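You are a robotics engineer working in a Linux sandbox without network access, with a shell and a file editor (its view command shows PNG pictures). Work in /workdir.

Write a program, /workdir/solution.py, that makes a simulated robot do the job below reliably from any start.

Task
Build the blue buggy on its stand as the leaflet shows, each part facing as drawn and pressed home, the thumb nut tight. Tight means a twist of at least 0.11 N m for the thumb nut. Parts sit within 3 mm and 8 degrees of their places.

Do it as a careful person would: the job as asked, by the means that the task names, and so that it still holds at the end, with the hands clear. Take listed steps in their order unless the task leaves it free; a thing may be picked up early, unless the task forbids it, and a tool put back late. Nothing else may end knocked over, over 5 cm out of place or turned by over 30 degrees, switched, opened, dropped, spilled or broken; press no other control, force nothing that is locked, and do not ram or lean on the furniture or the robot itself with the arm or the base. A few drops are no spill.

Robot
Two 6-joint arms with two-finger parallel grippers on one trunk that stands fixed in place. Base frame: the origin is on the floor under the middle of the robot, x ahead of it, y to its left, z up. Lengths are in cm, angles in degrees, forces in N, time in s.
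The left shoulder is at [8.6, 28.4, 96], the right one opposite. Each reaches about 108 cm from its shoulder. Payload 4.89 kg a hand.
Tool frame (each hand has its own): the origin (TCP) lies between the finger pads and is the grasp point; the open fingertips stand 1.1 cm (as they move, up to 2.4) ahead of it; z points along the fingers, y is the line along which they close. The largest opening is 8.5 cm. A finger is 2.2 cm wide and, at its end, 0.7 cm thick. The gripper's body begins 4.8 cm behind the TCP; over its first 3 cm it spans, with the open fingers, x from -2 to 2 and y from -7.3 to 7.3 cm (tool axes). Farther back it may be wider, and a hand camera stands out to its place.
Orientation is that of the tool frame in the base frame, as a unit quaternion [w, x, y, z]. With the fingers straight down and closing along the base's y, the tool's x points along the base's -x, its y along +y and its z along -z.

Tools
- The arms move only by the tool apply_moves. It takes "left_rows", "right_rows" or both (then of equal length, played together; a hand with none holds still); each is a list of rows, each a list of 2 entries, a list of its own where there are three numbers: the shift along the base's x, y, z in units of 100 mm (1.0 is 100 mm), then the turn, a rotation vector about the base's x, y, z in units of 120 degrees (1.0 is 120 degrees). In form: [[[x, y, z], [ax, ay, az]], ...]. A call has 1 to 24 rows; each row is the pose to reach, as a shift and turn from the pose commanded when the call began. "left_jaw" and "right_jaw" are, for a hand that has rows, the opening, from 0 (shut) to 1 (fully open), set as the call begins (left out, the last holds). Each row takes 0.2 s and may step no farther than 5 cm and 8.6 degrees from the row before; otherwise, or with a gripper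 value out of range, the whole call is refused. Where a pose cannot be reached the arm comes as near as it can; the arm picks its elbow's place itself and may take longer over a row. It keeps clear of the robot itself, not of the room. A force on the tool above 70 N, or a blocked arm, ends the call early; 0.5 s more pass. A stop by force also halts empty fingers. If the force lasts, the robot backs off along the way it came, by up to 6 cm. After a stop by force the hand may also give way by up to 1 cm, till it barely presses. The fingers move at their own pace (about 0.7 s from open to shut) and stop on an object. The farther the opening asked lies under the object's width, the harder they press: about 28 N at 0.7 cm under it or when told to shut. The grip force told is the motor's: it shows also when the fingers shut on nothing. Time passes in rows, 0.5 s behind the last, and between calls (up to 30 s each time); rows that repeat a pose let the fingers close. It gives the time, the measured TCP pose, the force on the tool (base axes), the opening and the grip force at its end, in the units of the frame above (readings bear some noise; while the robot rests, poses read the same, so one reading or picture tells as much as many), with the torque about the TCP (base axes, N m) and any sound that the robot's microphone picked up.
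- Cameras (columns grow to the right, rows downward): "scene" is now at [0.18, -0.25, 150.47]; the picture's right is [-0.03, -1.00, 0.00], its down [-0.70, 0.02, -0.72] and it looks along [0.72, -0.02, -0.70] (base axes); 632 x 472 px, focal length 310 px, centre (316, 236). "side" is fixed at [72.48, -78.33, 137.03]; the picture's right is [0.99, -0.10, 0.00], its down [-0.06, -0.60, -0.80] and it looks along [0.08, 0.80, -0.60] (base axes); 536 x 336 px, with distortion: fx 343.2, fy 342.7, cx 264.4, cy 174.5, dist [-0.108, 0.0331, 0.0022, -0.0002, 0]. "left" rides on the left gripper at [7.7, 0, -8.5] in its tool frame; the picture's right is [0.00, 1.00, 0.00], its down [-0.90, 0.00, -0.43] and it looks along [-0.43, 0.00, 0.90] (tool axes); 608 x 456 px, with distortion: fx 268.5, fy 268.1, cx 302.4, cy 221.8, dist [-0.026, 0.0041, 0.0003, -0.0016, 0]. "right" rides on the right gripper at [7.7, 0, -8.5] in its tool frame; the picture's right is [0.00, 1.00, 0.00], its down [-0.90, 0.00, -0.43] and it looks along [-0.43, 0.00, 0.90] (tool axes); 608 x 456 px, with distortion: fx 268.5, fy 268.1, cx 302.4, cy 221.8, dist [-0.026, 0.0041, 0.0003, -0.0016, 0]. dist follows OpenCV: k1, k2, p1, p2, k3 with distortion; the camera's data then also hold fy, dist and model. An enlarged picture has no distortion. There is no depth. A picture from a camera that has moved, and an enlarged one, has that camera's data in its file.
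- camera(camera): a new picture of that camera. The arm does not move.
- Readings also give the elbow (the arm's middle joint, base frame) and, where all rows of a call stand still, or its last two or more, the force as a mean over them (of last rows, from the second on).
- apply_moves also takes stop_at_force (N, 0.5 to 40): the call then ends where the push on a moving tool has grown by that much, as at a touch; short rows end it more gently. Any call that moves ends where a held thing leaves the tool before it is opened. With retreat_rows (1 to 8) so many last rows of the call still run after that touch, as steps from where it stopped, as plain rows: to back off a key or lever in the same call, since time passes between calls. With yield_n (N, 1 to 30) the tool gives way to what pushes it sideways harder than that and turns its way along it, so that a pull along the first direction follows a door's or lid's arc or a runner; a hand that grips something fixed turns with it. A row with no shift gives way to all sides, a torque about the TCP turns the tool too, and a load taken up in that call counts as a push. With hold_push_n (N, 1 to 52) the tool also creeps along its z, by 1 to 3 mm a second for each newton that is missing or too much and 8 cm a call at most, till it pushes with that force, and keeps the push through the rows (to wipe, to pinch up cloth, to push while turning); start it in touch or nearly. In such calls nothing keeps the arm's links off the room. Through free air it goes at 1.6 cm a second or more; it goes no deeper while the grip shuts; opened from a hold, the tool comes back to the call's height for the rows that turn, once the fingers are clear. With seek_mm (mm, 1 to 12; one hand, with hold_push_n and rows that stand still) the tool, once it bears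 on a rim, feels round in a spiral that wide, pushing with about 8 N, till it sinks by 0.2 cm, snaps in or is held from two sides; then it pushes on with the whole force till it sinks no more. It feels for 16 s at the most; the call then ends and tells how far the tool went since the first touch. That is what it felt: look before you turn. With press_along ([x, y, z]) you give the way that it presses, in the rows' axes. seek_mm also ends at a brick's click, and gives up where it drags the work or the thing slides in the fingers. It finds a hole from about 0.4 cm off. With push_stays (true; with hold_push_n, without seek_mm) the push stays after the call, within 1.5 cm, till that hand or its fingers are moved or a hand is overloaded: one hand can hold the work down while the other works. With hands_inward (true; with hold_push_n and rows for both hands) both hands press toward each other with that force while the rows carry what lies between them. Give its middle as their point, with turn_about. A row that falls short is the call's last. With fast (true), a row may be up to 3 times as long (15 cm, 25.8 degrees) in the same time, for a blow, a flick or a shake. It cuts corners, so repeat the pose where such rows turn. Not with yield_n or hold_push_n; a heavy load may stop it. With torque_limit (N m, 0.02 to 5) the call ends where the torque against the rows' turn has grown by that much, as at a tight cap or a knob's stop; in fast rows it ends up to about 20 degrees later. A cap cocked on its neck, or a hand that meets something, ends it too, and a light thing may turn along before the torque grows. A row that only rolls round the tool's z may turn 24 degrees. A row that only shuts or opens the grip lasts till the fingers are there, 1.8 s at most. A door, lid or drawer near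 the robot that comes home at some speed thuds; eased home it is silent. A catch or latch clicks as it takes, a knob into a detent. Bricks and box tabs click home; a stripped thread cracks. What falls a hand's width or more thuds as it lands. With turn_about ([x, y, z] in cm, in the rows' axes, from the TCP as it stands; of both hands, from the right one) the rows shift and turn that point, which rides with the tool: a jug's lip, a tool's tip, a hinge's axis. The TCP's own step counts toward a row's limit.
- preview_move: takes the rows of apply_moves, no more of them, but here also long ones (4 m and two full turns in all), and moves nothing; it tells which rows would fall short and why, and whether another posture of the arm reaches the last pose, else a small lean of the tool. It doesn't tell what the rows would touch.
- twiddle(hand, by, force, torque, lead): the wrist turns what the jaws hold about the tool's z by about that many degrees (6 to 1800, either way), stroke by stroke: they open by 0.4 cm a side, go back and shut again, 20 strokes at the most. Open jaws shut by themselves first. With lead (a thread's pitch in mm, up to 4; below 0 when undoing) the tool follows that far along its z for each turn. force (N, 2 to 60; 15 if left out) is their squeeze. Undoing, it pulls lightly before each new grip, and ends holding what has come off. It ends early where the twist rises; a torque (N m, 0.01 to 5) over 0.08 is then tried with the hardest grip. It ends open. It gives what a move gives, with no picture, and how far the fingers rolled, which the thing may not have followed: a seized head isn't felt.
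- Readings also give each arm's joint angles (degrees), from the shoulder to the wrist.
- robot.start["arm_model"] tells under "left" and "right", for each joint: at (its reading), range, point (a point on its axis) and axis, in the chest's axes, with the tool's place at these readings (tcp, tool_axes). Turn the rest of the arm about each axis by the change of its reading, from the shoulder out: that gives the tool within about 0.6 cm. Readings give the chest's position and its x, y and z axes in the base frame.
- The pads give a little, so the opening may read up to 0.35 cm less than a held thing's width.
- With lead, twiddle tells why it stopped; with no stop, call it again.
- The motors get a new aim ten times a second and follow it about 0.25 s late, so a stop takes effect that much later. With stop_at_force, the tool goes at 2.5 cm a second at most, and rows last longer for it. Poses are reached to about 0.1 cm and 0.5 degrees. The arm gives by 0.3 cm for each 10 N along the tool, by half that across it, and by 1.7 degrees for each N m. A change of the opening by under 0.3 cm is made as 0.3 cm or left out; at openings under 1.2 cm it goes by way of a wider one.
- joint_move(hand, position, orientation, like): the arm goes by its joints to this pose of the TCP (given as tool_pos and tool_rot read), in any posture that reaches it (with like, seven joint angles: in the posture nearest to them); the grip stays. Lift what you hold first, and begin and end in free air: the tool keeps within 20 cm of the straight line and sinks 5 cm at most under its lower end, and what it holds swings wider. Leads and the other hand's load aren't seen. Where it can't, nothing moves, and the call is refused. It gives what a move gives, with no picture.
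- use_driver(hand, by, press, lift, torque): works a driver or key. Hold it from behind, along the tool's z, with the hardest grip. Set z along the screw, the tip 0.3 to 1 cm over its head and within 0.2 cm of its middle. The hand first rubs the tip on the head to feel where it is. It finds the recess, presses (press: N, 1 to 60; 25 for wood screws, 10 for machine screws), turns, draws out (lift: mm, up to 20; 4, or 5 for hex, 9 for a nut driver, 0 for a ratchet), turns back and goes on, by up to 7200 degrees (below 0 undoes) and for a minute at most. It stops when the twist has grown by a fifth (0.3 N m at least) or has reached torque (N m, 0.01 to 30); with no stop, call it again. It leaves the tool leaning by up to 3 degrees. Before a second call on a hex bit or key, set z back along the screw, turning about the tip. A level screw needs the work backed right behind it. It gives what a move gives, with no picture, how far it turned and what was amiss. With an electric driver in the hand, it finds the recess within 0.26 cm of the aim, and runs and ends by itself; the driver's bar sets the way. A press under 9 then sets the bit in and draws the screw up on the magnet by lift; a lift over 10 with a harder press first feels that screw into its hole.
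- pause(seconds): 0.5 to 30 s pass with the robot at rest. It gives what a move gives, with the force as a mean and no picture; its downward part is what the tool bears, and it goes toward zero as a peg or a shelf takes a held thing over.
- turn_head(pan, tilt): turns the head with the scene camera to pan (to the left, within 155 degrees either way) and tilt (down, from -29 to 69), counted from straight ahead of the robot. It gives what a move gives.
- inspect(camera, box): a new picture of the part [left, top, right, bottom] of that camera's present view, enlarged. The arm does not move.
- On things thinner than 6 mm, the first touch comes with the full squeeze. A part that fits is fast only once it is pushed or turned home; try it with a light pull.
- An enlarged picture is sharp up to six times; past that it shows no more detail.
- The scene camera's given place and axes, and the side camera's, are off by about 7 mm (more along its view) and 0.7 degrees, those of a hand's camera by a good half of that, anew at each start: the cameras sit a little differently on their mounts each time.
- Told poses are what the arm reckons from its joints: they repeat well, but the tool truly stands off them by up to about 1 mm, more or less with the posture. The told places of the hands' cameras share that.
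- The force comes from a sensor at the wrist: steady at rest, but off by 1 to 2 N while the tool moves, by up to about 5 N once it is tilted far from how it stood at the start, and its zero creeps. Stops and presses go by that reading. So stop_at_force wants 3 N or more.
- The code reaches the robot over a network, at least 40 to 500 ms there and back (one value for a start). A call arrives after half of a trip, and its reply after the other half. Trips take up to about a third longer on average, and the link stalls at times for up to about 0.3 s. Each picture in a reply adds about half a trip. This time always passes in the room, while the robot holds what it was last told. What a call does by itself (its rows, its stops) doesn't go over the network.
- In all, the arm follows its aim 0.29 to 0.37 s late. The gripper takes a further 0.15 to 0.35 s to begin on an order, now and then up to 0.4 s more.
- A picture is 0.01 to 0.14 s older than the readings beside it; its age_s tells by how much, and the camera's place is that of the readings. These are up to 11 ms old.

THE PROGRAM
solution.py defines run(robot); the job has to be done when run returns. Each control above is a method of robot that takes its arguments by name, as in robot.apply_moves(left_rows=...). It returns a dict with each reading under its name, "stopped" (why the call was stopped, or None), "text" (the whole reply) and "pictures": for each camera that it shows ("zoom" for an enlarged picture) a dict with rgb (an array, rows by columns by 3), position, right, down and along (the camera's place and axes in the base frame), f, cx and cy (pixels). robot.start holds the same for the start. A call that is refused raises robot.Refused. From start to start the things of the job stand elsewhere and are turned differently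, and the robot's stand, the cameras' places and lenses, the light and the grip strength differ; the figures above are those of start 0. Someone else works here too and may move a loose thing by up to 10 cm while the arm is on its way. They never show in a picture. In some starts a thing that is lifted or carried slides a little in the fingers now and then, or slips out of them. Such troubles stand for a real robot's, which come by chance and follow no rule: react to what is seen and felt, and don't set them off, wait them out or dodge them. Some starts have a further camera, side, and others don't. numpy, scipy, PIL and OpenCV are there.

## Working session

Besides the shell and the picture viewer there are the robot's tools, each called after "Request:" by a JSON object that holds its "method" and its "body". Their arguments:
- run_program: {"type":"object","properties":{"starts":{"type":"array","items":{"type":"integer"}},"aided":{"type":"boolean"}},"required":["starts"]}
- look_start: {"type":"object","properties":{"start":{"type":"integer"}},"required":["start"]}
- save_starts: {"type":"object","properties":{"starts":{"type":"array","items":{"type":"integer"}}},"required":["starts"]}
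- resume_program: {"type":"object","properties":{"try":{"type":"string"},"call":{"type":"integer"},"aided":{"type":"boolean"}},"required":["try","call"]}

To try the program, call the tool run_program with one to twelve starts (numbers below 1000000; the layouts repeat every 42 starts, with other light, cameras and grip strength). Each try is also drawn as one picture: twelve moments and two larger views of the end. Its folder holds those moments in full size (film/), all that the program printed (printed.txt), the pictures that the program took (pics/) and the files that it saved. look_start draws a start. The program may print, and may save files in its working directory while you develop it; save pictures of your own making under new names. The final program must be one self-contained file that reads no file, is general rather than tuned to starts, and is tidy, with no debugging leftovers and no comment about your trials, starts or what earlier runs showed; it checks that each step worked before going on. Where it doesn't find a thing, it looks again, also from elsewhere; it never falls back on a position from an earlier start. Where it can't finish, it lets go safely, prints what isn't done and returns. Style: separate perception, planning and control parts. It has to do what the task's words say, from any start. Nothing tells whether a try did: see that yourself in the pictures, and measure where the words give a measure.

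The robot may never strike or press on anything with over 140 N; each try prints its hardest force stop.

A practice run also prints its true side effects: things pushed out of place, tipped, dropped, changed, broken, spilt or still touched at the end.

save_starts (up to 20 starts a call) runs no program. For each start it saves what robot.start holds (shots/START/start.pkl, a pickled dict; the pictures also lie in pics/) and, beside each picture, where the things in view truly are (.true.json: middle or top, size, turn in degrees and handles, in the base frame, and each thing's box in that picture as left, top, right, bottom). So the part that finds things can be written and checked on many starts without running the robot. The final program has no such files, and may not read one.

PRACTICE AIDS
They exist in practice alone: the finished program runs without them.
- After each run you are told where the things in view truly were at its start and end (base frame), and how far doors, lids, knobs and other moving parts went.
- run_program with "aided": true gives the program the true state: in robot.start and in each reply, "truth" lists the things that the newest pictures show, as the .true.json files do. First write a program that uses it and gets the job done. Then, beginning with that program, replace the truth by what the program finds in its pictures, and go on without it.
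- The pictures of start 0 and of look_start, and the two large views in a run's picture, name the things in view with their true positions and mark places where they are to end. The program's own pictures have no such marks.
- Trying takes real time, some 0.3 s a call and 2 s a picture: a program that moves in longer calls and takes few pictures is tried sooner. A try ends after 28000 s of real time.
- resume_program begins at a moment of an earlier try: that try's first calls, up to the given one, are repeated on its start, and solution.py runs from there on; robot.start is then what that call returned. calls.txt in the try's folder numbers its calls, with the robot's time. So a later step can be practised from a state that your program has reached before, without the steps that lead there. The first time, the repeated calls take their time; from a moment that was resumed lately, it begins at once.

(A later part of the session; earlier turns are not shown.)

```bash
cd /workdir; cat src/52_build.py
```

```text
class Carrier:
    """Takes parts up, watches how they sit in the fingers, and lays them down."""

    def __init__(self, world, arms, planner):
        self.world, self.arms, self.planner = world, arms, planner
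        self.taken_from = None

    def pick(self, part):
        """Gives the hand that holds the part."""
        pick = self.planner.pick(part)
        if pick is None:
            self.nudge(part)
            raise Setback("the fingers can't get at it")
        hand, part.pose = self.arms.hands[pick.side], pick.twin
        tool = part.pose @ pick.hold.poses
        out = way_out(tool)
        self.arms.travel(hand, shifted(tool, CLEARANCE * out), pick.opening)
        view = hand.look(part.middle, part.shape.radius + 1.5)
        fit = judge([view], part.shape, part.pose, 0.3, belief(part.pose, 0.1, 2),
                    self.world.things(part))
        if not fit.confirmed:
            raise Setback("it isn't where it was")
        part.pose, tool = fit.pose, fit.pose @ pick.hold.poses
        self.planner.failures.append(tool)
        hand.glide(shifted(tool, 2.4 * out))
        if hand.feel(tool) > 0.2:
            raise Setback('the fingers met something on their way down')
        hand.set_gap(0)
        if not -0.45 < hand.gap - pick.hold.widths < 0.25:
            hand.set_gap(pick.opening)
            raise Setback('the fingers shut on something of another width')
        aside = self.planner.way_clear(part, tool, pick.hold.widths)
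        hand.load, hand.grip, self.taken_from = part, inverse(pick.hold.poses), shifted(tool, aside)
        if aside.any():
            hand.glide(shifted(self.taken_from, 0.3 * Z))
        hand.glide(shifted(self.taken_from, CLEARANCE * out))
        self.see_load(hand)
        self.planner.failures.pop()
        return hand

    def nudge(self, part):
        """Pushes a part away from what it lies against, if there is a way to."""
        plan = self.planner.nudge(part)
        if plan is not None:
            side, tool, stroke = plan
            hand = self.arms.hands[side]
            self.planner.failures.append(tool)
            self.arms.travel(hand, shifted(tool, CLEARANCE * Z), 0)
            if hand.feel(tool) < 0.2:
                left = hand.feel(shifted(tool, stroke), 4, 0.25)
                part.pose = shifted(part.pose, unit(stroke) * max(NUDGE - left, 0))
                part.blocked_ways += (unit(stroke),) * int(left > 0.5)
                hand.glide(shifted(hand.pose, -0.2 * unit(stroke)))
            self.lift_off(hand)

    def see_load(self, hand, view=None):
        """Measures how the part sits in the fingers; gives whether it has sunk in them."""
        part = hand.load
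        part.pose = hand.pose @ hand.grip
        view = view or hand.look(part.middle, part.shape.radius + 1.5)
        fit = find_in_hand(view, part, hand.pose, hand.grip, self.world.things(part))
        if fit.edges < 0.5 or hand.gap < hand.EMPTY:
            raise Setback("it doesn't show in the fingers")
        before, part.pose = part.pose, fit.pose
        if not part.unread:
            read_mark([view], part, self.world)
        hand.grip = inverse(hand.pose) @ part.pose
        shift = part.middle - apply(before, part.shape.middle)
        turned = apart(before, part.kind.nearest_twin(part.pose, before))[1] > 6
        if turned or norm(np.cross(shift, way_out(hand.pose))) > 0.3:
            raise Setback('it has shifted in the fingers')
        return norm(shift) > 0.25

    def carry(self, hand):
        """Brings the held part before its next place; gives its pose there, and if that's its slot."""
        part = hand.load
        for _ in range(5):
            place = self.planner.place(hand.side, part, hand.grip, hand.gap)
            if place is None:
                break
            where, in_slot = place
            back = -self.world.way_in(part) * part.slot.hover if in_slot else 2 * Z
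            self.arms.travel(hand, shifted(where, back) @ inverse(hand.grip))
            if not self.see_load(hand):
                return place
        self.planner.failures.append(self.taken_from)
        raise Setback('it sits badly in the fingers')

    def lay_down(self, hand, where):
        tool = where @ inverse(hand.grip)
        hand.glide(shifted(tool, Z))
        hand.feel(tool, 3, 0.15)
        hand.load.regrasps += 1
        self.planner.failures.append(tool)
        self.release(hand)

    def release(self, hand):
        part, hand.load = hand.load, None
        part.pose = hand.pose @ hand.grip
        hand.set_gap(hand.gap + 2 * SWEEP + 0.2)
        self.lift_off(hand)

    def lift_off(self, hand):
        hand.glide(shifted(hand.pose, CLEARANCE * way_out(hand.pose)))

    def put_back(self, hand):
        """Returns what a hand holds to where it was taken from; notes where a lost part fell."""
        part = hand.load
        hand.set_gap(0)
        if hand.gap < hand.EMPTY:
            hand.load, part.pose = None, hand.pose @ hand.grip
            drop = part.middle[2] - self.world.floor_under(part.middle) - 1
            part.pose = shifted(part.pose, -drop * Z)
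            return
        self.arms.travel(hand, shifted(self.taken_from, CLEARANCE * way_out(self.taken_from)))
        hand.feel(self.taken_from, 3, 0.2)
        self.release(hand)


class Fitter:
    """Puts held parts into their slots, drives them home and checks them."""

    SEATING_FORCE, SNAP_FORCES = 10, (12, 16, 20, 25, 32)
    NUT_TORQUE = 0.17

    def __init__(self, link, world, arms, planner, scout, carrier):
        self.link, self.world, self.arms = link, world, arms
        self.planner, self.scout, self.carrier = planner, scout, carrier
        self.backing = None

    def insert(self, hand, where):
        """Feels the held part into its slot, drives it home and lets go of it."""
        part, slot = hand.load, hand.load.slot
        place, snaps = inverse(self.world.chassis.pose) @ where, self.link.snaps
        if slot.sideways:
            self._back_up(hand, part)
        for width in (2, 3, 4, 5):
            chassis = self._line_up(hand, place)
            way, home = self.world.way_in(part), chassis @ place @ inverse(hand.grip)
            if self._enter(hand, home, way, width):
                if slot.pitch:
                    hand.load, part.pose = None, hand.pose @ hand.grip
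                    return self._tighten(hand, part)
                self._drive(hand, part, home, snaps)
                if part.fast and slot.snaps or self._has_entered(hand, chassis):
                    return self.carrier.release(hand)
            hand.glide(shifted(hand.pose, -way * (slot.hover - hand.short_of(home, way))))
        self.planner.failures.append(home)
        raise Setback("it doesn't go in")

    def _enter(self, hand, home, way, width):
        """Feels the held part into the mouth of its slot; gives whether it has gone in."""
        slot = hand.load.slot
        hand.glide(shifted(home, -way * (slot.depth + slot.lead_in + 0.3)))
        hand.feel(home, 4, 0.12)
        print(slot.name, 'left', hand.short_of(home, way))
        if hand.short_of(home, way) > min(slot.bite + 0.15, slot.mouth):
            hand.push(way, hand.short_of(home, way) + 0.2, 8)
            print(slot.name, 'left after push', hand.short_of(home, way))
        if hand.short_of(home, way) > slot.mouth:
            hand.seek(way, width)
            print(slot.name, 'left after seek', hand.short_of(home, way))
        aside = norm(np.cross((home - hand.pose)[:3, 3], way))
        return aside < 0.5 and hand.short_of(home, way) < max(slot.bite + 0.25, slot.mouth)

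    def _line_up(self, hand, place):
        """Measures the held part and the chassis in one picture; gives the chassis' pose."""
        part, world = hand.load, self.world
        for _ in range(3):
            view = hand.look(apply(world.chassis.pose @ place, part.shape.middle),
                             part.shape.radius + 3.5)
            self.carrier.see_load(hand, view)
            chassis = judge([view], CHASSIS, world.chassis.pose, 0.3,
                            belief(world.chassis.pose, 0.15, 0.3), world.things(world.chassis), 1200)
            if chassis.edges < 0.42 and chassis.seen > 40:
                world.chassis.doubtful = True
                raise Setback("the chassis isn't where it was")
            hover = shifted(chassis.pose @ place, -world.way_in(part) * part.slot.hover)
            if apart(part.pose, hover)[0] < 0.3 and apart(part.pose, hover)[1] < 3:
                break
            hand.glide(hover @ inverse(hand.grip))
        return chassis.pose

    def _has_entered(self, hand, chassis):
        part = hand.load
        view = hand.look(apply(hand.pose @ hand.grip, part.shape.middle), part.shape.radius + 2)
        fit = find_in_hand(view, part, hand.pose, hand.grip, self.world.things(part))
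        if fit.confirmed:
            hand.grip = inverse(hand.pose) @ fit.pose
        return misfit(part, chassis, hand.pose @ hand.grip)[0] < part.slot.mouth + 0.05

    def _drive(self, hand, part, home, snaps):
        """Presses a part home, harder and harder till a snap is heard, if it's one that snaps."""
        way = self.world.way_in(part)

        def press(force):
            pushes = [(hand, way, max(hand.short_of(home, way), 0))]
            self.arms.press(pushes + [(self.backing, -way, 0)] if self.backing else pushes, force)
            print(part.slot.name, 'force', force, self.link.snaps > snaps or not part.slot.snaps, 'left', hand.short_of(home, way))
            return hand.short_of(home, way)

        for force in self.SNAP_FORCES if part.slot.snaps else [self.SEATING_FORCE]:
            short = press(force)
            part.fast = self.link.snaps > snaps or not part.slot.snaps
            if part.fast and short > 0.1:
                press(force)
            if part.fast or short < -0.7:
                return

    def _tighten(self, hand, part):
        """Screws on the nut that the fingers stand round."""
        for _ in range(6):
            part.fast = hand.screw(1800, part.slot.pitch, self.NUT_TORQUE)
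            if part.fast:
                break
        self.carrier.lift_off(hand)

    def _back_up(self, hand, part):
        """Sets the other hand's fingertips against the far end of the axle that takes a push."""
        way, hub = self.world.way_in(part), self.world.goal(part)[:3, 3]
        on_axle = [p for p in self.world.parts if p.fitted and p.kind in (MOTOR, WHEEL)]
        far = max(on_axle, key=lambda p: (p.pose[:3, 3] - hub) @ way)
        helper = self.arms.other(hand)
        plan = self.planner.touch(far, np.zeros(3), -way, [helper.side])
        if plan is None:
            raise Setback("the other hand can't back it up")
        self.arms.join(helper, shifted(plan[1], 1.5 * way), 0)
        self.backing = helper
        helper.feel(shifted(plan[1], -0.1 * way), 3, 0.1)

    def withdraw(self):
        """Takes a backing hand off the buggy."""
        if self.backing:
            helper, self.backing = self.backing, None
            helper.glide(shifted(helper.pose, 2 * SIDES[helper.side] * self.world.chassis.pose[:3, 1]))
            self.arms.park(helper)

    def check(self, part):
        """Looks whether a part is home; where it's nearly so, drives it on and looks again."""
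        for tries_left in (2, 1, 0):
            self.withdraw()
            short, aside, degrees = self.scout.inspect(part)
            if aside > 0.4 or short > part.slot.depth + 0.3 or degrees > 15:
                part.fast = False
                raise Setback("it isn't in its place")
            if short < 0.17 and degrees < 5 and part.fast or \
                    not tries_left and np.hypot(short, aside) < 0.25 and degrees < 7:
                part.fitted = True
                return
            if tries_left:
                (self._retighten if part.slot.pitch else self._press)(part)
        raise Setback("it doesn't go home")

    def _press(self, part):
        """Presses on a part with the shut fingertips."""
        way, snaps = self.world.way_in(part), self.link.snaps
        sides = [part.slot.side] if part.slot.sideways else list(SIDES)
        was_fast = part.fast
        for point in part.kind.press_points:
            plan = self.planner.touch(part, np.array(point), way, sides)
            if plan is not None:
                hand, tool = self.arms.hands[plan[0]], plan[1]
                self.arms.travel(hand, shifted(tool, -1.2 * way), 0)
                if part.slot.sideways:
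                    self._back_up(hand, part)
                hand.feel(shifted(tool, 0.3 * way), 4, 0.15)
                self._drive(hand, part, shifted(tool, part.slot.bite * way), snaps)
                hand.glide(shifted(tool, -1.2 * way))
        part.fast |= was_fast

    def _retighten(self, part):
        side, tool, opening = self.planner.regrip(part)
        hand = self.arms.hands[side]
        self.arms.travel(hand, shifted(tool, 2 * Z), opening)
        if hand.feel(tool) > 0.2:
            raise Setback('the fingers met something on their way down')
        self._tighten(hand, part)


class Builder:
    """Puts the parts on, one after the other."""

    MOST_STAGES, MOST_SETBACKS = 20, 9

    def __init__(self, robot):
        link, self.world = Link(robot), World()
        self.arms = Arms(link, self.world)
        planner = GraspPlanner(self.world, {side: h.arm for side, h in self.arms.hands.items()})
        self.scout = Scout(link, self.world, self.arms)
        self.carrier = Carrier(self.world, self.arms, planner)
        self.fitter = Fitter(link, self.world, self.arms, planner, self.scout, self.carrier)

    def install(self, part):
        setbacks = 0
        for _ in range(self.MOST_STAGES):
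            try:
                self.let_go()
                self._advance(part)
            except Setback as setback:
                print(f'{part.slot.name}: {setback}')
                setbacks += 3 if isinstance(setback, Lost) else 1
            if part.fitted:
                return
            if setbacks >= self.MOST_SETBACKS:
                break
            part.doubtful = True
        raise Setback(f"the {part.slot.name} couldn't be put on")

    def _advance(self, part):
        """Takes the part one stage on: to a rest on the table, or into its slot."""
        if self.world.chassis.doubtful:
            self.scout.locate_chassis()
        if part.doubtful:
            self.scout.locate(part)
        short, aside, degrees = misfit(part, self.world.chassis.pose, part.pose)
        part.fast &= np.hypot(short, aside) < 1.5
        if not part.fast and (short > part.slot.depth - 0.1 or aside > 0.4 or degrees > 15):
            hand = self.carrier.pick(part)
            where, in_slot = self.carrier.carry(hand)
            if not in_slot:
                return self.carrier.lay_down(hand, where)
            self.fitter.insert(hand, where)
        self.fitter.check(part)

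    def review(self, part):
        """Looks again whether a part sits as it should, and sees to it if it doesn't."""
        try:
            short, aside, degrees = self.scout.inspect(part)
            part.fitted = np.hypot(short, aside) < 0.27 and degrees < 7
        except Setback:
            part.fitted, part.doubtful = False, True
        if not part.fitted:
            self.install(part)

    def let_go(self):
        """Takes the hands off the buggy, and has them lay down what they hold."""
        self.fitter.withdraw()
        for hand in self.arms.hands.values():
            if hand.load:
                self.carrier.put_back(hand)


def run(robot):
    builder = Builder(robot)
    try:
        builder.scout.survey()
        for part in builder.world.parts:
            builder.install(part)
        for part in builder.world.parts[:-1]:
            if part.slot.snaps and part.kind is not CONTROLLER:
                builder.review(part)
    except Setback as setback:
        print(f'Stopped: {setback}.')
    for step in (builder.let_go, builder.arms.park_both):
        try:
            step()
        except Setback as setback:
            print(f'While clearing the hands: {setback}.')
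    missing = [part.slot.name for part in builder.world.parts if not part.fitted]
    unsure = [part.slot.name for part in builder.world.parts if part.fitted and not part.fast]
    if missing:
        print(f"Not done: {', '.join(missing)}.")
    if unsure:
        print(f"In place, but not found to snap home or come tight: {', '.join(unsure)}.")
    if not missing and not unsure:
        print('The buggy is built.')
```

```bash
cd /workdir; cat src/20_views.py src/22_search.py
```

```text
# ======================================================================================
# Perception
# ======================================================================================

def told_pose(picture):
    return pose(picture['position'], squared([picture[k] for k in ('right', 'down', 'along')]))


def in_sight(points, eye, things):
    """Which points none of the things hides from the eye."""
    seen = np.ones(len(points), bool)
    rays = unit(points - eye)
    for shape, where in things:
        near = norm(np.cross(rays, apply(where, shape.middle) - eye)) < shape.radius
        near = np.flatnonzero(near & seen)
        if len(near):
            back = inverse(where)
            seen[near] = ~shape.hides(apply(back, points[near]), apply(back, eye))
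    return seen


class Camera:
    """A camera's lens, and what is learnt about it: its error on its mount, its colour cast."""

    def __init__(self, picture):
        self.focal, self.centre = picture['f'], np.array([picture['cx'], picture['cy']])
        self.size = np.array(picture['rgb'].shape[1::-1])
        self.error = np.eye(4)
        self.white = None

    def box_around(self, told, point, half):
        """The part of the picture that reaches half a width to either side of a point."""
        local = apply(inverse(told @ self.error), point)
        depth = max(local[2], 1)
        reach = np.minimum(half * self.focal / depth * np.array([1, 0.75]), self.size / 2 - 1)
        middle = np.clip(local[:2] / depth * self.focal + self.centre, reach, self.size - reach)
        return [int(edge) for edge in (*(middle - reach), *(middle + reach))]


class View:
    """An enlarged picture, with the things that may stand between it and what it shows."""

    def __init__(self, picture, camera, blockers=()):
        self.camera, self.blockers = camera, list(blockers)
        self.rgb = np.asarray(picture['rgb'], np.float32)
        self.focal, self.centre = picture['f'], np.array([picture['cx'], picture['cy']]) - 0.5
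        self.told = told_pose(picture)
        self.size = np.array(self.rgb.shape[1::-1])

    @property
    def pose(self):
        return self.told @ self.camera.error

    @property
    def eye(self):
        return self.pose[:3, 3]

    def project(self, points):
        local = apply(inverse(self.pose), points)
        return local[..., :2] / np.maximum(local[..., 2:], 0.1) * self.focal + self.centre

    def on_level(self, pixels, height):
        """Where the rays through some pixels meet a level plane."""
        flat = (np.asarray(pixels, float) - self.centre) / self.focal
        rays = np.concatenate([flat, np.ones_like(flat[..., :1])], -1) @ self.pose[:3, :3].T
        return self.eye + rays * (height - self.eye[2]) / np.minimum(rays[..., 2:], -1e-3)

    def scale(self, point):
        """Pixels to the cm at a point."""
        return self.focal / max((point - self.eye) @ self.pose[:3, 2], 0.1)

    def shows(self, points, others=()):
        """Which points lie in the picture with no blocker or other thing before them."""
        pixels = self.project(points)
        seen = np.all((pixels > 3) & (pixels < self.size - 4), axis=1)
        seen[seen] = in_sight(points[seen], self.eye, [*self.blockers, *others])
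        return seen

    def sample(self, pixels, image=None):
        pixels = pixels.astype(np.float32)
        return cv2.remap(self.rgb if image is None else image, pixels[..., 0], pixels[..., 1],
                         cv2.INTER_LINEAR, borderMode=cv2.BORDER_REPLICATE)


@dataclass
class EdgeHits:
    """Model edges in one view, and the steps in colour found on either side of them."""
    index: np.ndarray
    normals: np.ndarray
    levers: np.ndarray
    weights: np.ndarray
    offsets: np.ndarray
    strengths: np.ndarray
    pixel: float

    def match(self, twist, spread):
        """Each edge's likeliest offset after the twist, and how far to trust it."""
        moved = self.levers @ twist
        spread = max(spread, 0.8 * self.pixel)
        odds = self.strengths * np.exp(-0.5 * ((self.offsets - moved[:, None]) / spread) ** 2)
        best = odds.argmax(1)[:, None]
        odds, offsets = (np.take_along_axis(v, best, 1)[:, 0] for v in (odds, self.offsets))
        return offsets, self.weights * odds


def find_edges(view, shape, where, reach, others=(), most=400):
    """Looks for steps in colour within reach of the shape's edges."""
    index, points, normals, weights = shape.contour(apply(inverse(where), view.eye), most)
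    points, normals = apply(where, points), normals @ where[:3, :3].T
    seen = view.shows(points, others) & view.shows(points + 0.06 * normals, others)
    index, points, normals, weights = index[seen], points[seen], normals[seen], weights[seen]
    levers = np.c_[normals, np.cross(points - where[:3, 3], normals)]
    pixel = 1 / view.scale(apply(where, shape.middle))
    if not len(points):
        return EdgeHits(index, normals, levers, weights, np.zeros((0, 1)), np.zeros((0, 1)), pixel)
    step = max(0.75 * pixel, reach / 22)
    offsets = np.arange(-int(reach / step) - 4, int(reach / step) + 5) * step
    at = view.project(points)
    across = (view.project(points + 0.01 * normals) - at) / 0.01
    along = unit(across) @ [[0, 1], [-1, 0]] * 1.5
    lines = at[:, None] + offsets[None, :, None] * across[:, None]
    colours = sum(view.sample(lines + k * along[:, None]) for k in (-1, 0, 1)) / 3
    fine = ndimage.gaussian_filter1d(colours, 1.1, axis=1, order=1, mode='nearest')
    level = ndimage.gaussian_filter1d(colours.mean(2), 3, axis=1, mode='nearest')
    slope = norm(fine)
    left, middle, right = slope[:, :-2], slope[:, 1:-1], slope[:, 2:]
    peak = (middle > left) & (middle >= right)
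    between = 0.5 * (left - right) / np.minimum(left - 2 * middle + right, -1e-6)
    contrast = np.maximum(middle - 1.2, 0) / (level[:, 1:-1] + 40)
    strengths = np.where(peak, contrast / (contrast + 0.025), 0)
    top = np.argsort(-strengths, axis=1)[:, :6]
    places = np.take_along_axis(offsets[1:-1] + step * np.clip(between, -1, 1), top, 1)
    return EdgeHits(index, normals, levers, weights, places,
                    np.take_along_axis(strengths, top, 1), pixel)


@dataclass
class Fit:
    """A pose found in pictures, how well it fits, and how sharply they fix it."""
    pose: np.ndarray
    edges: float
    information: np.ndarray
    seen: int
    paint: float = 0.0

    @property
    def score(self):
        return self.edges + self.paint

    @property
    def good(self):
        return self.edges > 0.42 and self.paint > 0.3 and self.score > 0.95

    @property
    def confirmed(self):
        """Whether it bears out an expected pose; for that the edges do, where glare spoils colours."""
        return self.good or self.edges > 0.6 and self.seen > 50

    @property
    def evidence(self):
        return self.edges + 0.15 * np.log1p(self.seen)


def belief(where, shift, degrees, axes=np.eye(3)):
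    """A prior: the pose, known to about these shifts along and angles about some axes."""
    spreads = np.r_[shift * np.ones(3), np.radians(degrees) * np.ones(3)]
    frame = np.kron(np.eye(2), axes) / spreads
    return where, frame @ frame.T


def levelled(where):
    return pose(where[:3, 3], shortest_turn(where[:3, 2], Z) @ where[:3, :3])


def refine(views, shape, where, spread=0.2, prior=None, others=(), most=400):
    """Fits the shape's edges to the pictures, starting from a pose about spread off.

    The prior is a pose and the information matrix of a twist away from it.
    """
    loose = np.diag([1.0] * 3 + [shape.radius ** 2] * 3)
    spreads = [s for s in (0.3, 0.18, 0.1) if s <= spread] + [0.055, 0.035]
    for wide in spreads:
        hits = [find_edges(v, shape, where, 2.5 * wide, others, most) for v in views]
        levers = np.concatenate([h.levers for h in hits])
        twist = np.zeros(6)
        for narrow in np.linspace(1, 0.6, 5) * wide:
            offsets, trust = np.concatenate([h.match(twist, narrow) for h in hits], axis=1)
            information = (levers.T * trust) @ levers / 0.15 ** 2
            matrix, vector = information + 4 * loose, levers.T @ (trust * offsets) / 0.15 ** 2
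            if prior is not None:
                matrix, vector = matrix + prior[1], vector + prior[1] @ twist_between(where, prior[0])
            twist = np.linalg.solve(matrix, vector)
        where = twisted(where, twist)
    found = sum(h.match(twist, 0.035)[1].sum() for h in hits)
    return Fit(where, found / max(sum(h.weights.sum() for h in hits), 20), information, len(levers))


def colour_features(rgb):
    """Two chroma coordinates and the log of the brightness, for table-balanced colours."""
    red, green, blue = np.moveaxis(rgb, -1, 0)
    total = red + green + blue + 0.25
    return np.stack([(red - green) / total, (red + green - 2 * blue) / (2 * total),
                     np.log(total / 3.25)], -1)


@lru_cache(None)
def paint_table():
    """For a grid of balanced colours, the chance of each paint."""
    levels = (np.arange(64) + 0.5) / 28
    features = colour_features(np.stack(np.meshgrid(levels, levels, levels, indexing='ij'), -1))
    odds = []
    for name in PAINTS:
        hue, chroma, light, *spreads = PAINT_COLOURS[name]
        local = (features @ turn(Z, hue) - [chroma, 0, light]) / spreads
        odds.append((1 + (local ** 2).sum(-1) / 8) ** -5.5 / np.prod(spreads))
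    odds = np.stack(odds, -1).reshape(-1, len(PAINTS))
    return (odds / (odds.sum(1, keepdims=True) + 0.05)).astype(np.float32)


def paint_chances(view, rgb):
    cells = np.minimum(rgb / view.camera.white * 28, 63).astype(int)
    return paint_table()[(cells[..., 0] * 64 + cells[..., 1]) * 64 + cells[..., 2]]


def learn_white(views):
    """Takes the bare table's colour in some pictures of one camera as its white."""
    colours = np.concatenate([v.rgb[::3, ::3].reshape(-1, 3) for v in views])
    grey = colours[np.ptp(colours, axis=1) < 0.25 * colours.max(1)]
    grey = grey[grey.mean(1) > 0.65 * np.percentile(grey.mean(1), 80)]
    views[0].camera.white = np.median(grey, axis=0)


def paint_weights(paints):
    """Weights of skin samples that give small patches of colour a fair say."""
    weights = (np.bincount(paints, minlength=1)[paints] + 4.0) ** -0.5
    return np.where(paints == PAINTS.index('silver'), 0, weights)


def paint_match(views, shape, where, others=()):
    """How well the colours in the pictures agree with the shape at this pose."""
    total, weight = 0.0, 1.0
    for view in views:
        points, paints = shape.skin(apply(inverse(where), view.eye))
        points = apply(where, points)
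        seen = view.shows(points, others)
        if seen.any():
            colours = view.sample(view.project(points[seen])[None])[0]
            weights = paint_weights(paints[seen])
            total += weights @ paint_chances(view, colours)[np.arange(seen.sum()), paints[seen]]
            weight += weights.sum()
    return total / weight


def judge(views, shape, where, spread=0.2, prior=None, others=(), most=400):
    """Refines a pose, and scores its colours as well."""
    fit = refine(views, shape, where, spread, prior, others, most)
    fit.paint = paint_match(views, shape, fit.pose, others)
    return fit


class Finder:
    """Searches pictures for one shape over many rotations, by sliding point templates."""

    EDGE_POINTS, SKIN_POINTS, HALO_POINTS, BINS = 60, 36, 14, 8
    SIGHTS = sphere_points(320)

    def __init__(self, shape, cell):
        self.shape, self.cell = shape, cell
        self.main_paint = np.bincount(shape.paints[shape.skin_solid]).argmax()
        self.templates = {}

    def _template(self, sight):
        """Edge, skin and halo points as seen along one sight line, with normals and paints."""
        if sight not in self.templates:
            shape, chance = self.shape, np.random.default_rng(sight)
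            eye = shape.middle + self.SIGHTS[sight] * max(30, 4 * shape.radius)
            _, edges, normals, weights = shape.contour(eye, 300)
            halo = edges + 2 * self.cell * normals
            halo = halo[~shape.hides(2 * halo - eye, eye)]
            skin, paints = shape.skin(eye)
            picks = [chance.choice(len(w), n, len(w) < 2 * n, w / w.sum()) for w, n in (
                (weights ** 2, self.EDGE_POINTS), (paint_weights(paints) + 1e-6, self.SKIN_POINTS),
                (np.ones(len(halo)), self.HALO_POINTS))]
            points = np.concatenate([edges[picks[0]], skin[picks[1]], halo[picks[2]]])
            self.templates[sight] = points - shape.middle, normals[picks[0]], paints[picks[1]]
        return self.templates[sight]

    def _responses(self, view, centre, axes, half):
        """Maps of edge direction and of paint, on a grid square to the line of sight."""
        fine = int(np.clip(self.cell * view.scale(centre) / 1.5, 1, 4))
        size = 2 * half + 1
        ticks = ((np.arange(size * fine) + 0.5) / fine - size / 2) * self.cell
        grid = centre + ticks[None, :, None] * axes[0] + ticks[:, None, None] * axes[1]
        blur = max(0.7, 0.4 * self.cell * view.scale(centre) / fine)
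        rgb = view.sample(view.project(grid), cv2.GaussianBlur(view.rgb, (0, 0), blur))
        level = cv2.blur(rgb.mean(2), (5, 5)) + 40
        dx, dy = (cv2.Sobel(rgb, cv2.CV_32F, *d) / 8 for d in ((1, 0), (0, 1)))
        xx, yy, xy = ((p * q).sum(2) for p, q in ((dx, dx), (dy, dy), (dx, dy)))
        contrast = np.maximum(np.sqrt(xx + yy) - 1.2, 0) / level
        strength, direction = contrast / (contrast + 0.04), 0.5 * np.arctan2(2 * xy, xx - yy)
        maps = [strength * np.cos(direction - k * np.pi / self.BINS) ** 8 for k in range(self.BINS)]
        chances = paint_chances(view, rgb)
        maps += [*np.moveaxis(chances, -1, 0), 1 - chances[..., self.main_paint]]
        maps = np.array(maps).reshape(-1, size, fine, size, fine)
        maps = np.concatenate([maps[:self.BINS].max((2, 4)), maps[self.BINS:].mean((2, 4))])
        return (100 * maps + 150 * ndimage.maximum_filter(maps, (1, 3, 3))).astype(np.uint8)

    def _slide(self, view, centre, rotations, shifts):
        """The score of each rotation at each shift across the line of sight."""
        toward, distance = unit(view.eye - centre), norm(view.eye - centre)
        across = unit(np.cross(toward, view.pose[:3, 1]))
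        axes = np.array([across, np.cross(toward, across), toward])
        reach = int(1.15 * self.shape.radius / self.cell) + 4
        windows = sliding_window_view(self._responses(view, centre, axes, reach + shifts),
                                      (2 * shifts + 1,) * 2, axis=(1, 2))
        sights, which = np.unique((toward @ rotations @ self.SIGHTS.T).argmax(1), return_inverse=True)
        points, normals, paints = (np.array(t)[which] for t in zip(*map(self._template, sights)))
        onto = (axes @ rotations).transpose(0, 2, 1)
        points, normals = points @ onto, normals @ onto
        cells = np.rint(points[..., :2] / (1 - points[..., 2:] / distance) / self.cell).astype(int)
        cells = np.clip(cells + reach, 0, 2 * reach)
        bins = np.rint(np.arctan2(normals[..., 1], normals[..., 0]) / np.pi * self.BINS).astype(int)
        halo = np.full((len(rotations), self.HALO_POINTS), self.BINS + len(PAINTS))
        channels = np.concatenate([bins % self.BINS, self.BINS + paints, halo], axis=1)
        scores = np.zeros((len(rotations), 2 * shifts + 1, 2 * shifts + 1), np.uint16)
        for k in range(channels.shape[1]):
            scores += windows[channels[:, k], cells[:, k, 1], cells[:, k, 0]]
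        return scores, axes

    def guesses(self, views, centre, reach, rotations, places, count):
        """The best distinct poses; places gives, for a rotation, where the middle may lie."""
        shifts = int((reach + 0.5) / self.cell) + 1
        slid = [self._slide(view, centre, rotations, shifts) for view in views]
        found = []
        for k in np.argsort(-sum(s.max((1, 2)).astype(int) for s, _ in slid))[:400]:
            middles = places(rotations[k])
            total = np.zeros(len(middles))
            for view, (scores, axes) in zip(views, slid):
                local = (middles - centre) @ axes.T
                cells = local[:, :2] / (1 - local[:, 2:] / norm(view.eye - centre)) / self.cell
                cells = np.rint(cells).astype(int) + shifts
                inside = np.all((cells >= 0) & (cells <= 2 * shifts), axis=1)
                total[inside] += scores[k, cells[inside, 1], cells[inside, 0]]
            origin = middles[total.argmax()] - rotations[k] @ self.shape.middle
            found.append((total.max(), pose(origin, rotations[k])))
        chosen = []
        for _, where in sorted(found, key=lambda f: -f[0]):
            if all(np.sum(where[:3, :3] * c[:3, :3]) < 2.88 or
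                   norm(where[:3, 3] - c[:3, 3]) > 4 * self.cell for c in chosen):
                chosen.append(where)
                if len(chosen) == count:
                    break
        return chosen

    def best(self, views, guesses, others=()):
        fits = [judge(views, self.shape, where, 2 * self.cell, None, others, 160)
                for where in guesses]
        fits = sorted(fits, key=lambda fit: -fit.score)[:3]
        return max((judge(views, self.shape, fit.pose, 0.2, None, others) for fit in fits),
                   key=lambda fit: fit.score)

    def lying(self, views, centre, reach, rotations, floors, count=14, others=()):
        """The best fit with the middle over a place near centre and the foot on one of the floors."""
        ticks = np.arange(-reach, reach + 1e-6, self.cell)
        feet = grid(ticks + centre[0], ticks + centre[1], floors)
        outline = self.shape.outline - self.shape.middle
        return self.best(views, self.guesses(views, centre, reach, rotations,
                                             lambda rot: feet - Z * (outline @ rot[2]).min(),
                                             count), others)


def spins(ups, step):
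    """The rotations that turn one of these directions of a part upward, at every heading."""
    return np.concatenate([turn(Z, np.arange(0, 360, step)) @ shortest_turn(up, Z) for up in ups])


@lru_cache(None)
def finder(shape):
    return Finder(shape, 0.2 if shape.radius < 8 else 0.4)


@lru_cache(None)
def any_rotation():
    return np.concatenate([spins(sphere_points(90), 15), spins([X, -X, Y, -Y, Z, -Z], 10)])
```

```bash
cd /workdir; cat src/24_world.py
```

```text
@dataclass(eq=False)
class Thing:
    """Something on the table, and its pose if that is known.

    A part is fast once it has snapped in or is tight, and fitted once it has been checked.
    It's unread while its mark hasn't been seen.
    """
    shape: Shape
    pose: np.ndarray = None
    slot: Slot = None
    doubtful: bool = False
    unread: bool = False
    fast: bool = False
    fitted: bool = False
    regrasps: int = 0
    blocked_ways: tuple = ()

    @property
    def kind(self):
        return self.slot.kind

    @property
    def middle(self):
        return apply(self.pose, self.shape.middle)

    @property
    def half_turns(self):
        """Its pose, and the one that only a mark tells from it."""
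        return self.pose @ pose(rot=turn(Z, [0, 180]))


class World:
    """What is believed about the table and the things on it."""

    USUAL_TABLE_HEIGHT = 74.0

    def __init__(self):
        self.chassis, self.stand = Thing(CHASSIS), Thing(STAND)
        self.cards = {side: Thing(shape) for side, shape in CARDS.items()}
        self.parts = [Thing(slot.kind.shape, slot=slot) for slot in SLOTS]
        self.level = self.USUAL_TABLE_HEIGHT
        self.edge = None
        self.bare_places = np.zeros((0, 2))

    def things(self, *but):
        """The shapes and poses of all that has been found."""
        return [(thing.shape, thing.pose)
                for thing in (self.chassis, self.stand, *self.cards.values(), *self.parts)
                if thing.pose is not None and thing not in but]

    def goal(self, part):
        return self.chassis.pose @ part.slot.place

    def way_in(self, part):
        return self.chassis.pose[:3, :3] @ part.slot.way

    def set_up(self, chassis):
        """Takes the chassis, level on its stand, as the measure of the table's height."""
        self.chassis.pose = self.stand.pose = chassis
        self.level = chassis[2, 3] - STAND_HEIGHT

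    def move_chassis(self, where):
        """Moves the buggy and its stand over the table."""
        where = levelled(shifted(where, Z * (self.chassis.pose - where)[2, 3]))
        change = where @ inverse(self.chassis.pose)
        for thing in (self.chassis, self.stand, *(part for part in self.parts if part.fitted)):
            thing.pose = change @ thing.pose

    def floor_under(self, point):
        """The height of the table, card or chassis plate at a place."""
        if np.all(abs(apply(inverse(self.chassis.pose), point)[:2]) < (10, 5)):
            return self.level + STAND_HEIGHT
        on_card = any(np.all(abs(apply(inverse(card.pose), point)[:2]) < (11.5, 10))
                      for card in self.cards.values() if card.pose is not None)
        return self.level + CARD_THICKNESS * on_card

    def floors_near(self, point):
        """The heights at which a thing near a place may rest."""
        highest = max(self.floor_under(point + 2 * shift) for shift in (X, Y, -X, -Y)) - self.level
        return self.level + np.arange(0, min(3.2 * highest + 0.4, STAND_HEIGHT + 4.5), 0.3)

    def resting_places(self):
        """Points on the bare table and on the cards."""
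        on_card = grid(np.arange(-8, 9), np.arange(-7, 8), [CARD_THICKNESS])
        return np.concatenate([np.insert(self.bare_places, 2, self.level, axis=1),
                               *(apply(card.pose, on_card) for card in self.cards.values())])

    def within_work_area(self, points):
        across = points[..., :2] - self.chassis.pose[:2, 3]
        return (points[..., 0] > self.edge) & (across[..., 0] < 30) & (abs(across[..., 1]) < 56)


def blobs(strength, width, count):
    """The pixels where a map, blurred to this width, peaks highest."""
    smooth = cv2.GaussianBlur(strength, (0, 0), width)
    peaks = np.argwhere((smooth == ndimage.maximum_filter(smooth, int(3 * width))) & (smooth > 0.04))
    return peaks[np.argsort(-smooth[tuple(peaks.T)])[:count], ::-1]


def unexplained(view, paint, things):
    """The chance of a paint at each pixel, save where known things show that paint."""
    chance = paint_chances(view, cv2.GaussianBlur(view.rgb, (0, 0), 0.8))[..., PAINTS.index(paint)]
    chance = np.ascontiguousarray(chance)
    for shape, where in [*things, *view.blockers]:
        for solid in shape.solids:
            if paint == solid.paint or paint == 'white' and solid.paint == 'silver':
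                corners = apply(where, solid.corners)
                hull = cv2.convexHull(view.project(corners).clip(-4000, 4000).astype(np.int32))
                border = 2 * (solid.rounding + 0.15) * view.scale(corners.mean(0))
                cv2.fillConvexPoly(chance, hull, 0)
                cv2.polylines(chance, [hull], True, 0, int(np.clip(border, 1, 60)))
    return chance


def spot_chassis(view, level):
    """Places in a wide picture where a blue plate may lie."""
    places = grid(np.arange(45, 115, 1.0), np.arange(-60, 60, 1.0), [level + STAND_HEIGHT])
    pixels = view.project(places).reshape(70, 120, 2)
    blue = paint_chances(view, view.sample(pixels))[..., PAINTS.index('blue')]
    plate = cv2.blur(blue, (9, 17)) - cv2.blur(blue, (21, 31))
    return [places[row * 120 + column] for column, row in blobs(plate, 2, 4)]


def find_chassis(view, near, reach):
    """The best fit of the bare chassis with the top of its plate near a point."""
    floors = near[2] - 0.3 + np.linspace(-0.7, 0.7, 7) * min(reach, 3)
    best = finder(CHASSIS).lying([view], near + Z * CHASSIS.middle[2], reach,
                                 turn(Z, np.arange(-12, 13, 2)), floors, 4)
    for shares in ((-0.04, -0.02, 0, 0.02, 0.04), (-0.01, 0, 0.01)):
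        starts = [shifted(levelled(best.pose), share * (best.pose[:3, 3] - view.eye))
                  for share in shares]
        best = max(best, *(judge([view], CHASSIS, start, 0.3) for start in starts),
                   key=lambda fit: fit.edges)
    return best


def sight_chassis(views, near):
    """The views in which the bare chassis is clearly made out, each with its own fit."""
    fits = [find_chassis(view, near, 3) for view in views]
    near = max(fits, key=lambda fit: fit.edges).pose[:3, 3]
    fits = [fit if fit.edges > 0.65 else find_chassis(view, near, 0.8)
            for view, fit in zip(views, fits)]
    return [(view, fit) for view, fit in zip(views, fits) if fit.edges > 0.55]


def track_chassis(views, world, reach):
    """The fit of the chassis, with the parts on it, within reach of where it's believed to be."""
    believed = world.chassis.pose

    def fit(where):
        change = where @ inverse(believed)
        others = [(part.shape, change @ part.pose if part.fitted else part.pose)
                  for part in world.parts if part.pose is not None]
        return judge(views, CHASSIS, where, 0.3, belief(where, 0.5, 1), others, 1200)

    best = fit(believed)
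    if best.edges < 0.55:
        rotations = turn(Z, np.arange(-3 * reach, 3 * reach + 1, 2)) @ believed[:3, :3]
        found = finder(CHASSIS).lying(views, world.chassis.middle, reach, rotations,
                                      believed[2, 3] + np.array([-0.3, 0.1]), 4)
        best = max(best, fit(best.pose), fit(found.pose), key=lambda f: f.evidence)
    return best


def calibrate(sightings, chassis):
    """Solves for the cameras' errors and the chassis' pose, from its fits in many views."""
    cameras = list({view.camera: None for view, _ in sightings})
    floor = np.diag([0.03 ** 2] * 3 + [0.002 ** 2] * 3)
    rows = [(view, inverse(view.pose) @ fit.pose, np.linalg.inv(np.linalg.cholesky(
        np.linalg.inv(fit.information + 1e-3 * np.eye(6)) + floor))) for view, fit in sightings]

    def misfits(twists):
        where, *errors = twists.reshape(-1, 6)
        out = [(errors / np.array([0.5] * 3 + [0.009] * 3)).ravel()]
        for view, local, weight in rows:
            seen = view.told @ twisted(np.eye(4), errors[cameras.index(view.camera)]) @ local
            out.append(weight @ twist_between(twisted(chassis, where), seen))
        return np.concatenate(out)

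    solved = least_squares(misfits, np.zeros(6 + 6 * len(cameras)), loss='soft_l1', f_scale=2)
    where, *errors = solved.x.reshape(-1, 6)
    for camera, error in zip(cameras, errors):
        camera.error = twisted(np.eye(4), error)
    return twisted(chassis, where)


def find_table_edge(view, world):
    """The x of the table's front edge: the first line across the picture before the stand."""
    x, y = world.chassis.pose[:2, 3]
    xs, ys = np.arange(x - 13, x - 23, -0.1), np.arange(y - 16, y + 16, 0.5)
    pixels = view.project(grid(ys, xs, [world.level])[:, [1, 0, 2]])
    colours = np.log(view.sample(pixels.reshape(len(ys), -1, 2)) + 10)
    steps = norm(np.median(ndimage.gaussian_filter1d(colours, 1.5, axis=1, order=1), axis=0))
    return xs[np.argmax(steps > 0.3 * steps.max())]


def find_bare_places(views, world):
    """Places near the front edge around which the pictures show nothing but table."""
    xs, ys = world.edge + np.arange(0.6, 22, 0.25), world.chassis.pose[1, 3] + np.arange(-50, 50, 0.25)
    places, bare = grid(xs, ys, [world.level]), np.zeros((len(xs), len(ys)), bool)
    for view in views:
        colours = view.sample(view.project(places).reshape(*bare.shape, 2))
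        features = colour_features(cv2.blur(colours, (3, 3)) / view.camera.white)
        plain = (norm(features[..., :2]) < 0.05) & (features[..., 2] > -0.7)
        bare |= plain & view.shows(places).reshape(bare.shape)
    roomy = ndimage.distance_transform_edt(np.pad(bare, 1))[1:-1, 1:-1] * 0.25 > 3
    return places.reshape(*bare.shape, 3)[::4, ::4, :2][roomy[::4, ::4]]


def find_card(view, side, world):
    """The best fit of the parts card that lies to one side of the chassis."""
    shape, near = CARDS[side], world.chassis.pose[:3, 3] + SIDES[side] * 21 * Y
    others = world.things(world.cards[side], *world.parts)
    return finder(shape).lying([view], np.r_[near[:2], world.level + shape.middle[2]], 9,
                               turn(Z, np.arange(-24, 25, 2)), [world.level], 3, others)


def fit_card(views, card, world):
    """Refines a card's pose; it lies flat on the table."""
    flat = levelled(shifted(card.pose, Z * (world.level - card.pose[2, 3])))
    return judge(views, card.shape, flat, 0.3, belief(flat, (1, 1, 0.02), (0.05, 0.05, 3)),
                 world.things(card))


def overlaps(shape, where, things):
    """Whether a fair share of the shape would lie inside other things."""
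    points = apply(where, 0.8 * shape.skin_points[:80] + 0.2 * shape.middle)
    return any((other.depths(apply(inverse(there), points)).max(1) > 0.05).mean() > 0.15
               for other, there in things
               if norm(apply(there, other.middle) - where[:3, 3]) < other.radius + shape.radius)


def find_loose(views, part, world):
    """Fits of a part at the places where its key paint shows and no known thing explains it."""
    others, shape, fits = world.things(part), part.shape, []
    rotations = np.concatenate([any_rotation()[::2], spins(part.kind.rests, 10)])
    for view in views:
        scale = view.scale(view.on_level(view.size / 2, world.level))
        chance = unexplained(view, part.kind.key_paint, others)
        places = view.on_level(grid(*map(np.arange, chance.shape))[:, ::-1], world.level + 1)
        chance *= world.within_work_area(places).reshape(chance.shape)
        labels, _ = ndimage.label(chance > 0.5)
        vast = np.bincount(labels.ravel()) > 12 * (shape.radius * scale) ** 2
        chance[ndimage.binary_dilation(vast[labels] & (labels > 0), iterations=4)] = 0
        for pixel in blobs(chance, 0.3 * shape.radius * scale, 3):
            floor = world.floor_under(view.on_level(pixel, world.level + STAND_HEIGHT + 1))
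            if floor < world.level + STAND_HEIGHT:
                floor = world.floor_under(view.on_level(pixel, world.level + 1))
            fits.append(finder(shape).lying([view], view.on_level(pixel, floor + 1),
                                            0.6 + 0.4 * shape.radius, rotations, [floor], 6, others))
    distinct = []
    for fit in sorted(fits, key=lambda fit: -fit.score):
        if fit.score > 0.6 and not overlaps(shape, fit.pose, others) and \
                all(apart(fit.pose, other.pose)[0] > 2.5 for other in distinct):
            distinct.append(fit)
    return distinct


def find_near(views, part, world):
    """The best fit of a part, in any posture, near where it's believed to be."""
    others, middle = world.things(part), part.middle
    believed = judge(views, part.shape, part.pose, 0.3, None, others)
    searched = finder(part.shape).lying(views, middle, 1.8, any_rotation(),
                                        world.floors_near(middle), 14, others)
    return searched if searched.score > believed.score + 0.03 else believed


def mark_strength(view, mark, where, others):
    """From 1 where a part at this pose shows its mark to -1 where it lacks it; 0 if hidden."""
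    spots = apply(where, mark.spots)
    seen = view.shows(spots, others)
    if seen.mean() < 0.4 or unit(view.eye - spots.mean(0)) @ where[:3, :3] @ mark.facing < 0.25:
        return 0.0
    colours = colour_features(view.sample(view.project(spots[None, seen]))[0] / view.camera.white)
    if not mark.spoked:
        return min(np.mean(colours @ turn(Z, PAINT_COLOURS['orange'][0]) @ X) / 0.1 - 1, 1)
    bright, half = colours[:, 2], len(spots) // 12
    ripple = bright[half:-half] - (bright[2 * half:] + bright[:-2 * half]) / 2
    return min(abs(ripple).mean() / 0.065 - 1, 1)


def read_mark(views, part, world):
    """Gives a marked part the half turn that it may need; tells whether the pictures show which."""
    if part.kind.mark is None:
        return True
    kept, turned = (sum(mark_strength(view, part.kind.mark, where, world.things(part))
                        for view in views) for where in part.half_turns)
    if turned > kept + 0.4:
        part.pose = part.half_turns[1]
    return abs(kept - turned) > 0.4


def find_in_hand(view, part, tool, grip, others):
    """The fit of a held part, which the pads keep square to them but may let sink and turn."""
    def fit(where, degrees):
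        prior = belief(where, (0.12, 0.1, 0.12), (1.2, degrees, 1.2), tool[:3, :3])
        return judge([view], part.shape, where, 0.2, prior, others)

    pads, held = tool @ pose(1.5 * Z), tool @ grip
    rivals = [fit(shifted(held, -sunk * way_out(tool)), 2) for sunk in np.arange(0.2, 1.5, 0.2)]
    rivals += [fit(pads @ pose(rot=turn(Y, degrees)) @ inverse(pads) @ held, 6)
               for degrees in (-40, -25, -12, 12, 25, 40)]
    kept, slid = fit(held, 1.2), max(rivals, key=lambda f: f.evidence)
    return slid if slid.evidence > kept.evidence + 0.05 else kept


def misfit(part, chassis, where):
    """How far a part stands short of its place, how far aside, and by what angle it's turned."""
    place = part.slot.place
    local = part.kind.nearest_twin(inverse(chassis) @ where, place)
    offset = apply(place, part.shape.middle) - apply(local, part.shape.middle)
    return offset @ part.slot.way, norm(np.cross(offset, part.slot.way)), apart(local, place)[1]
```

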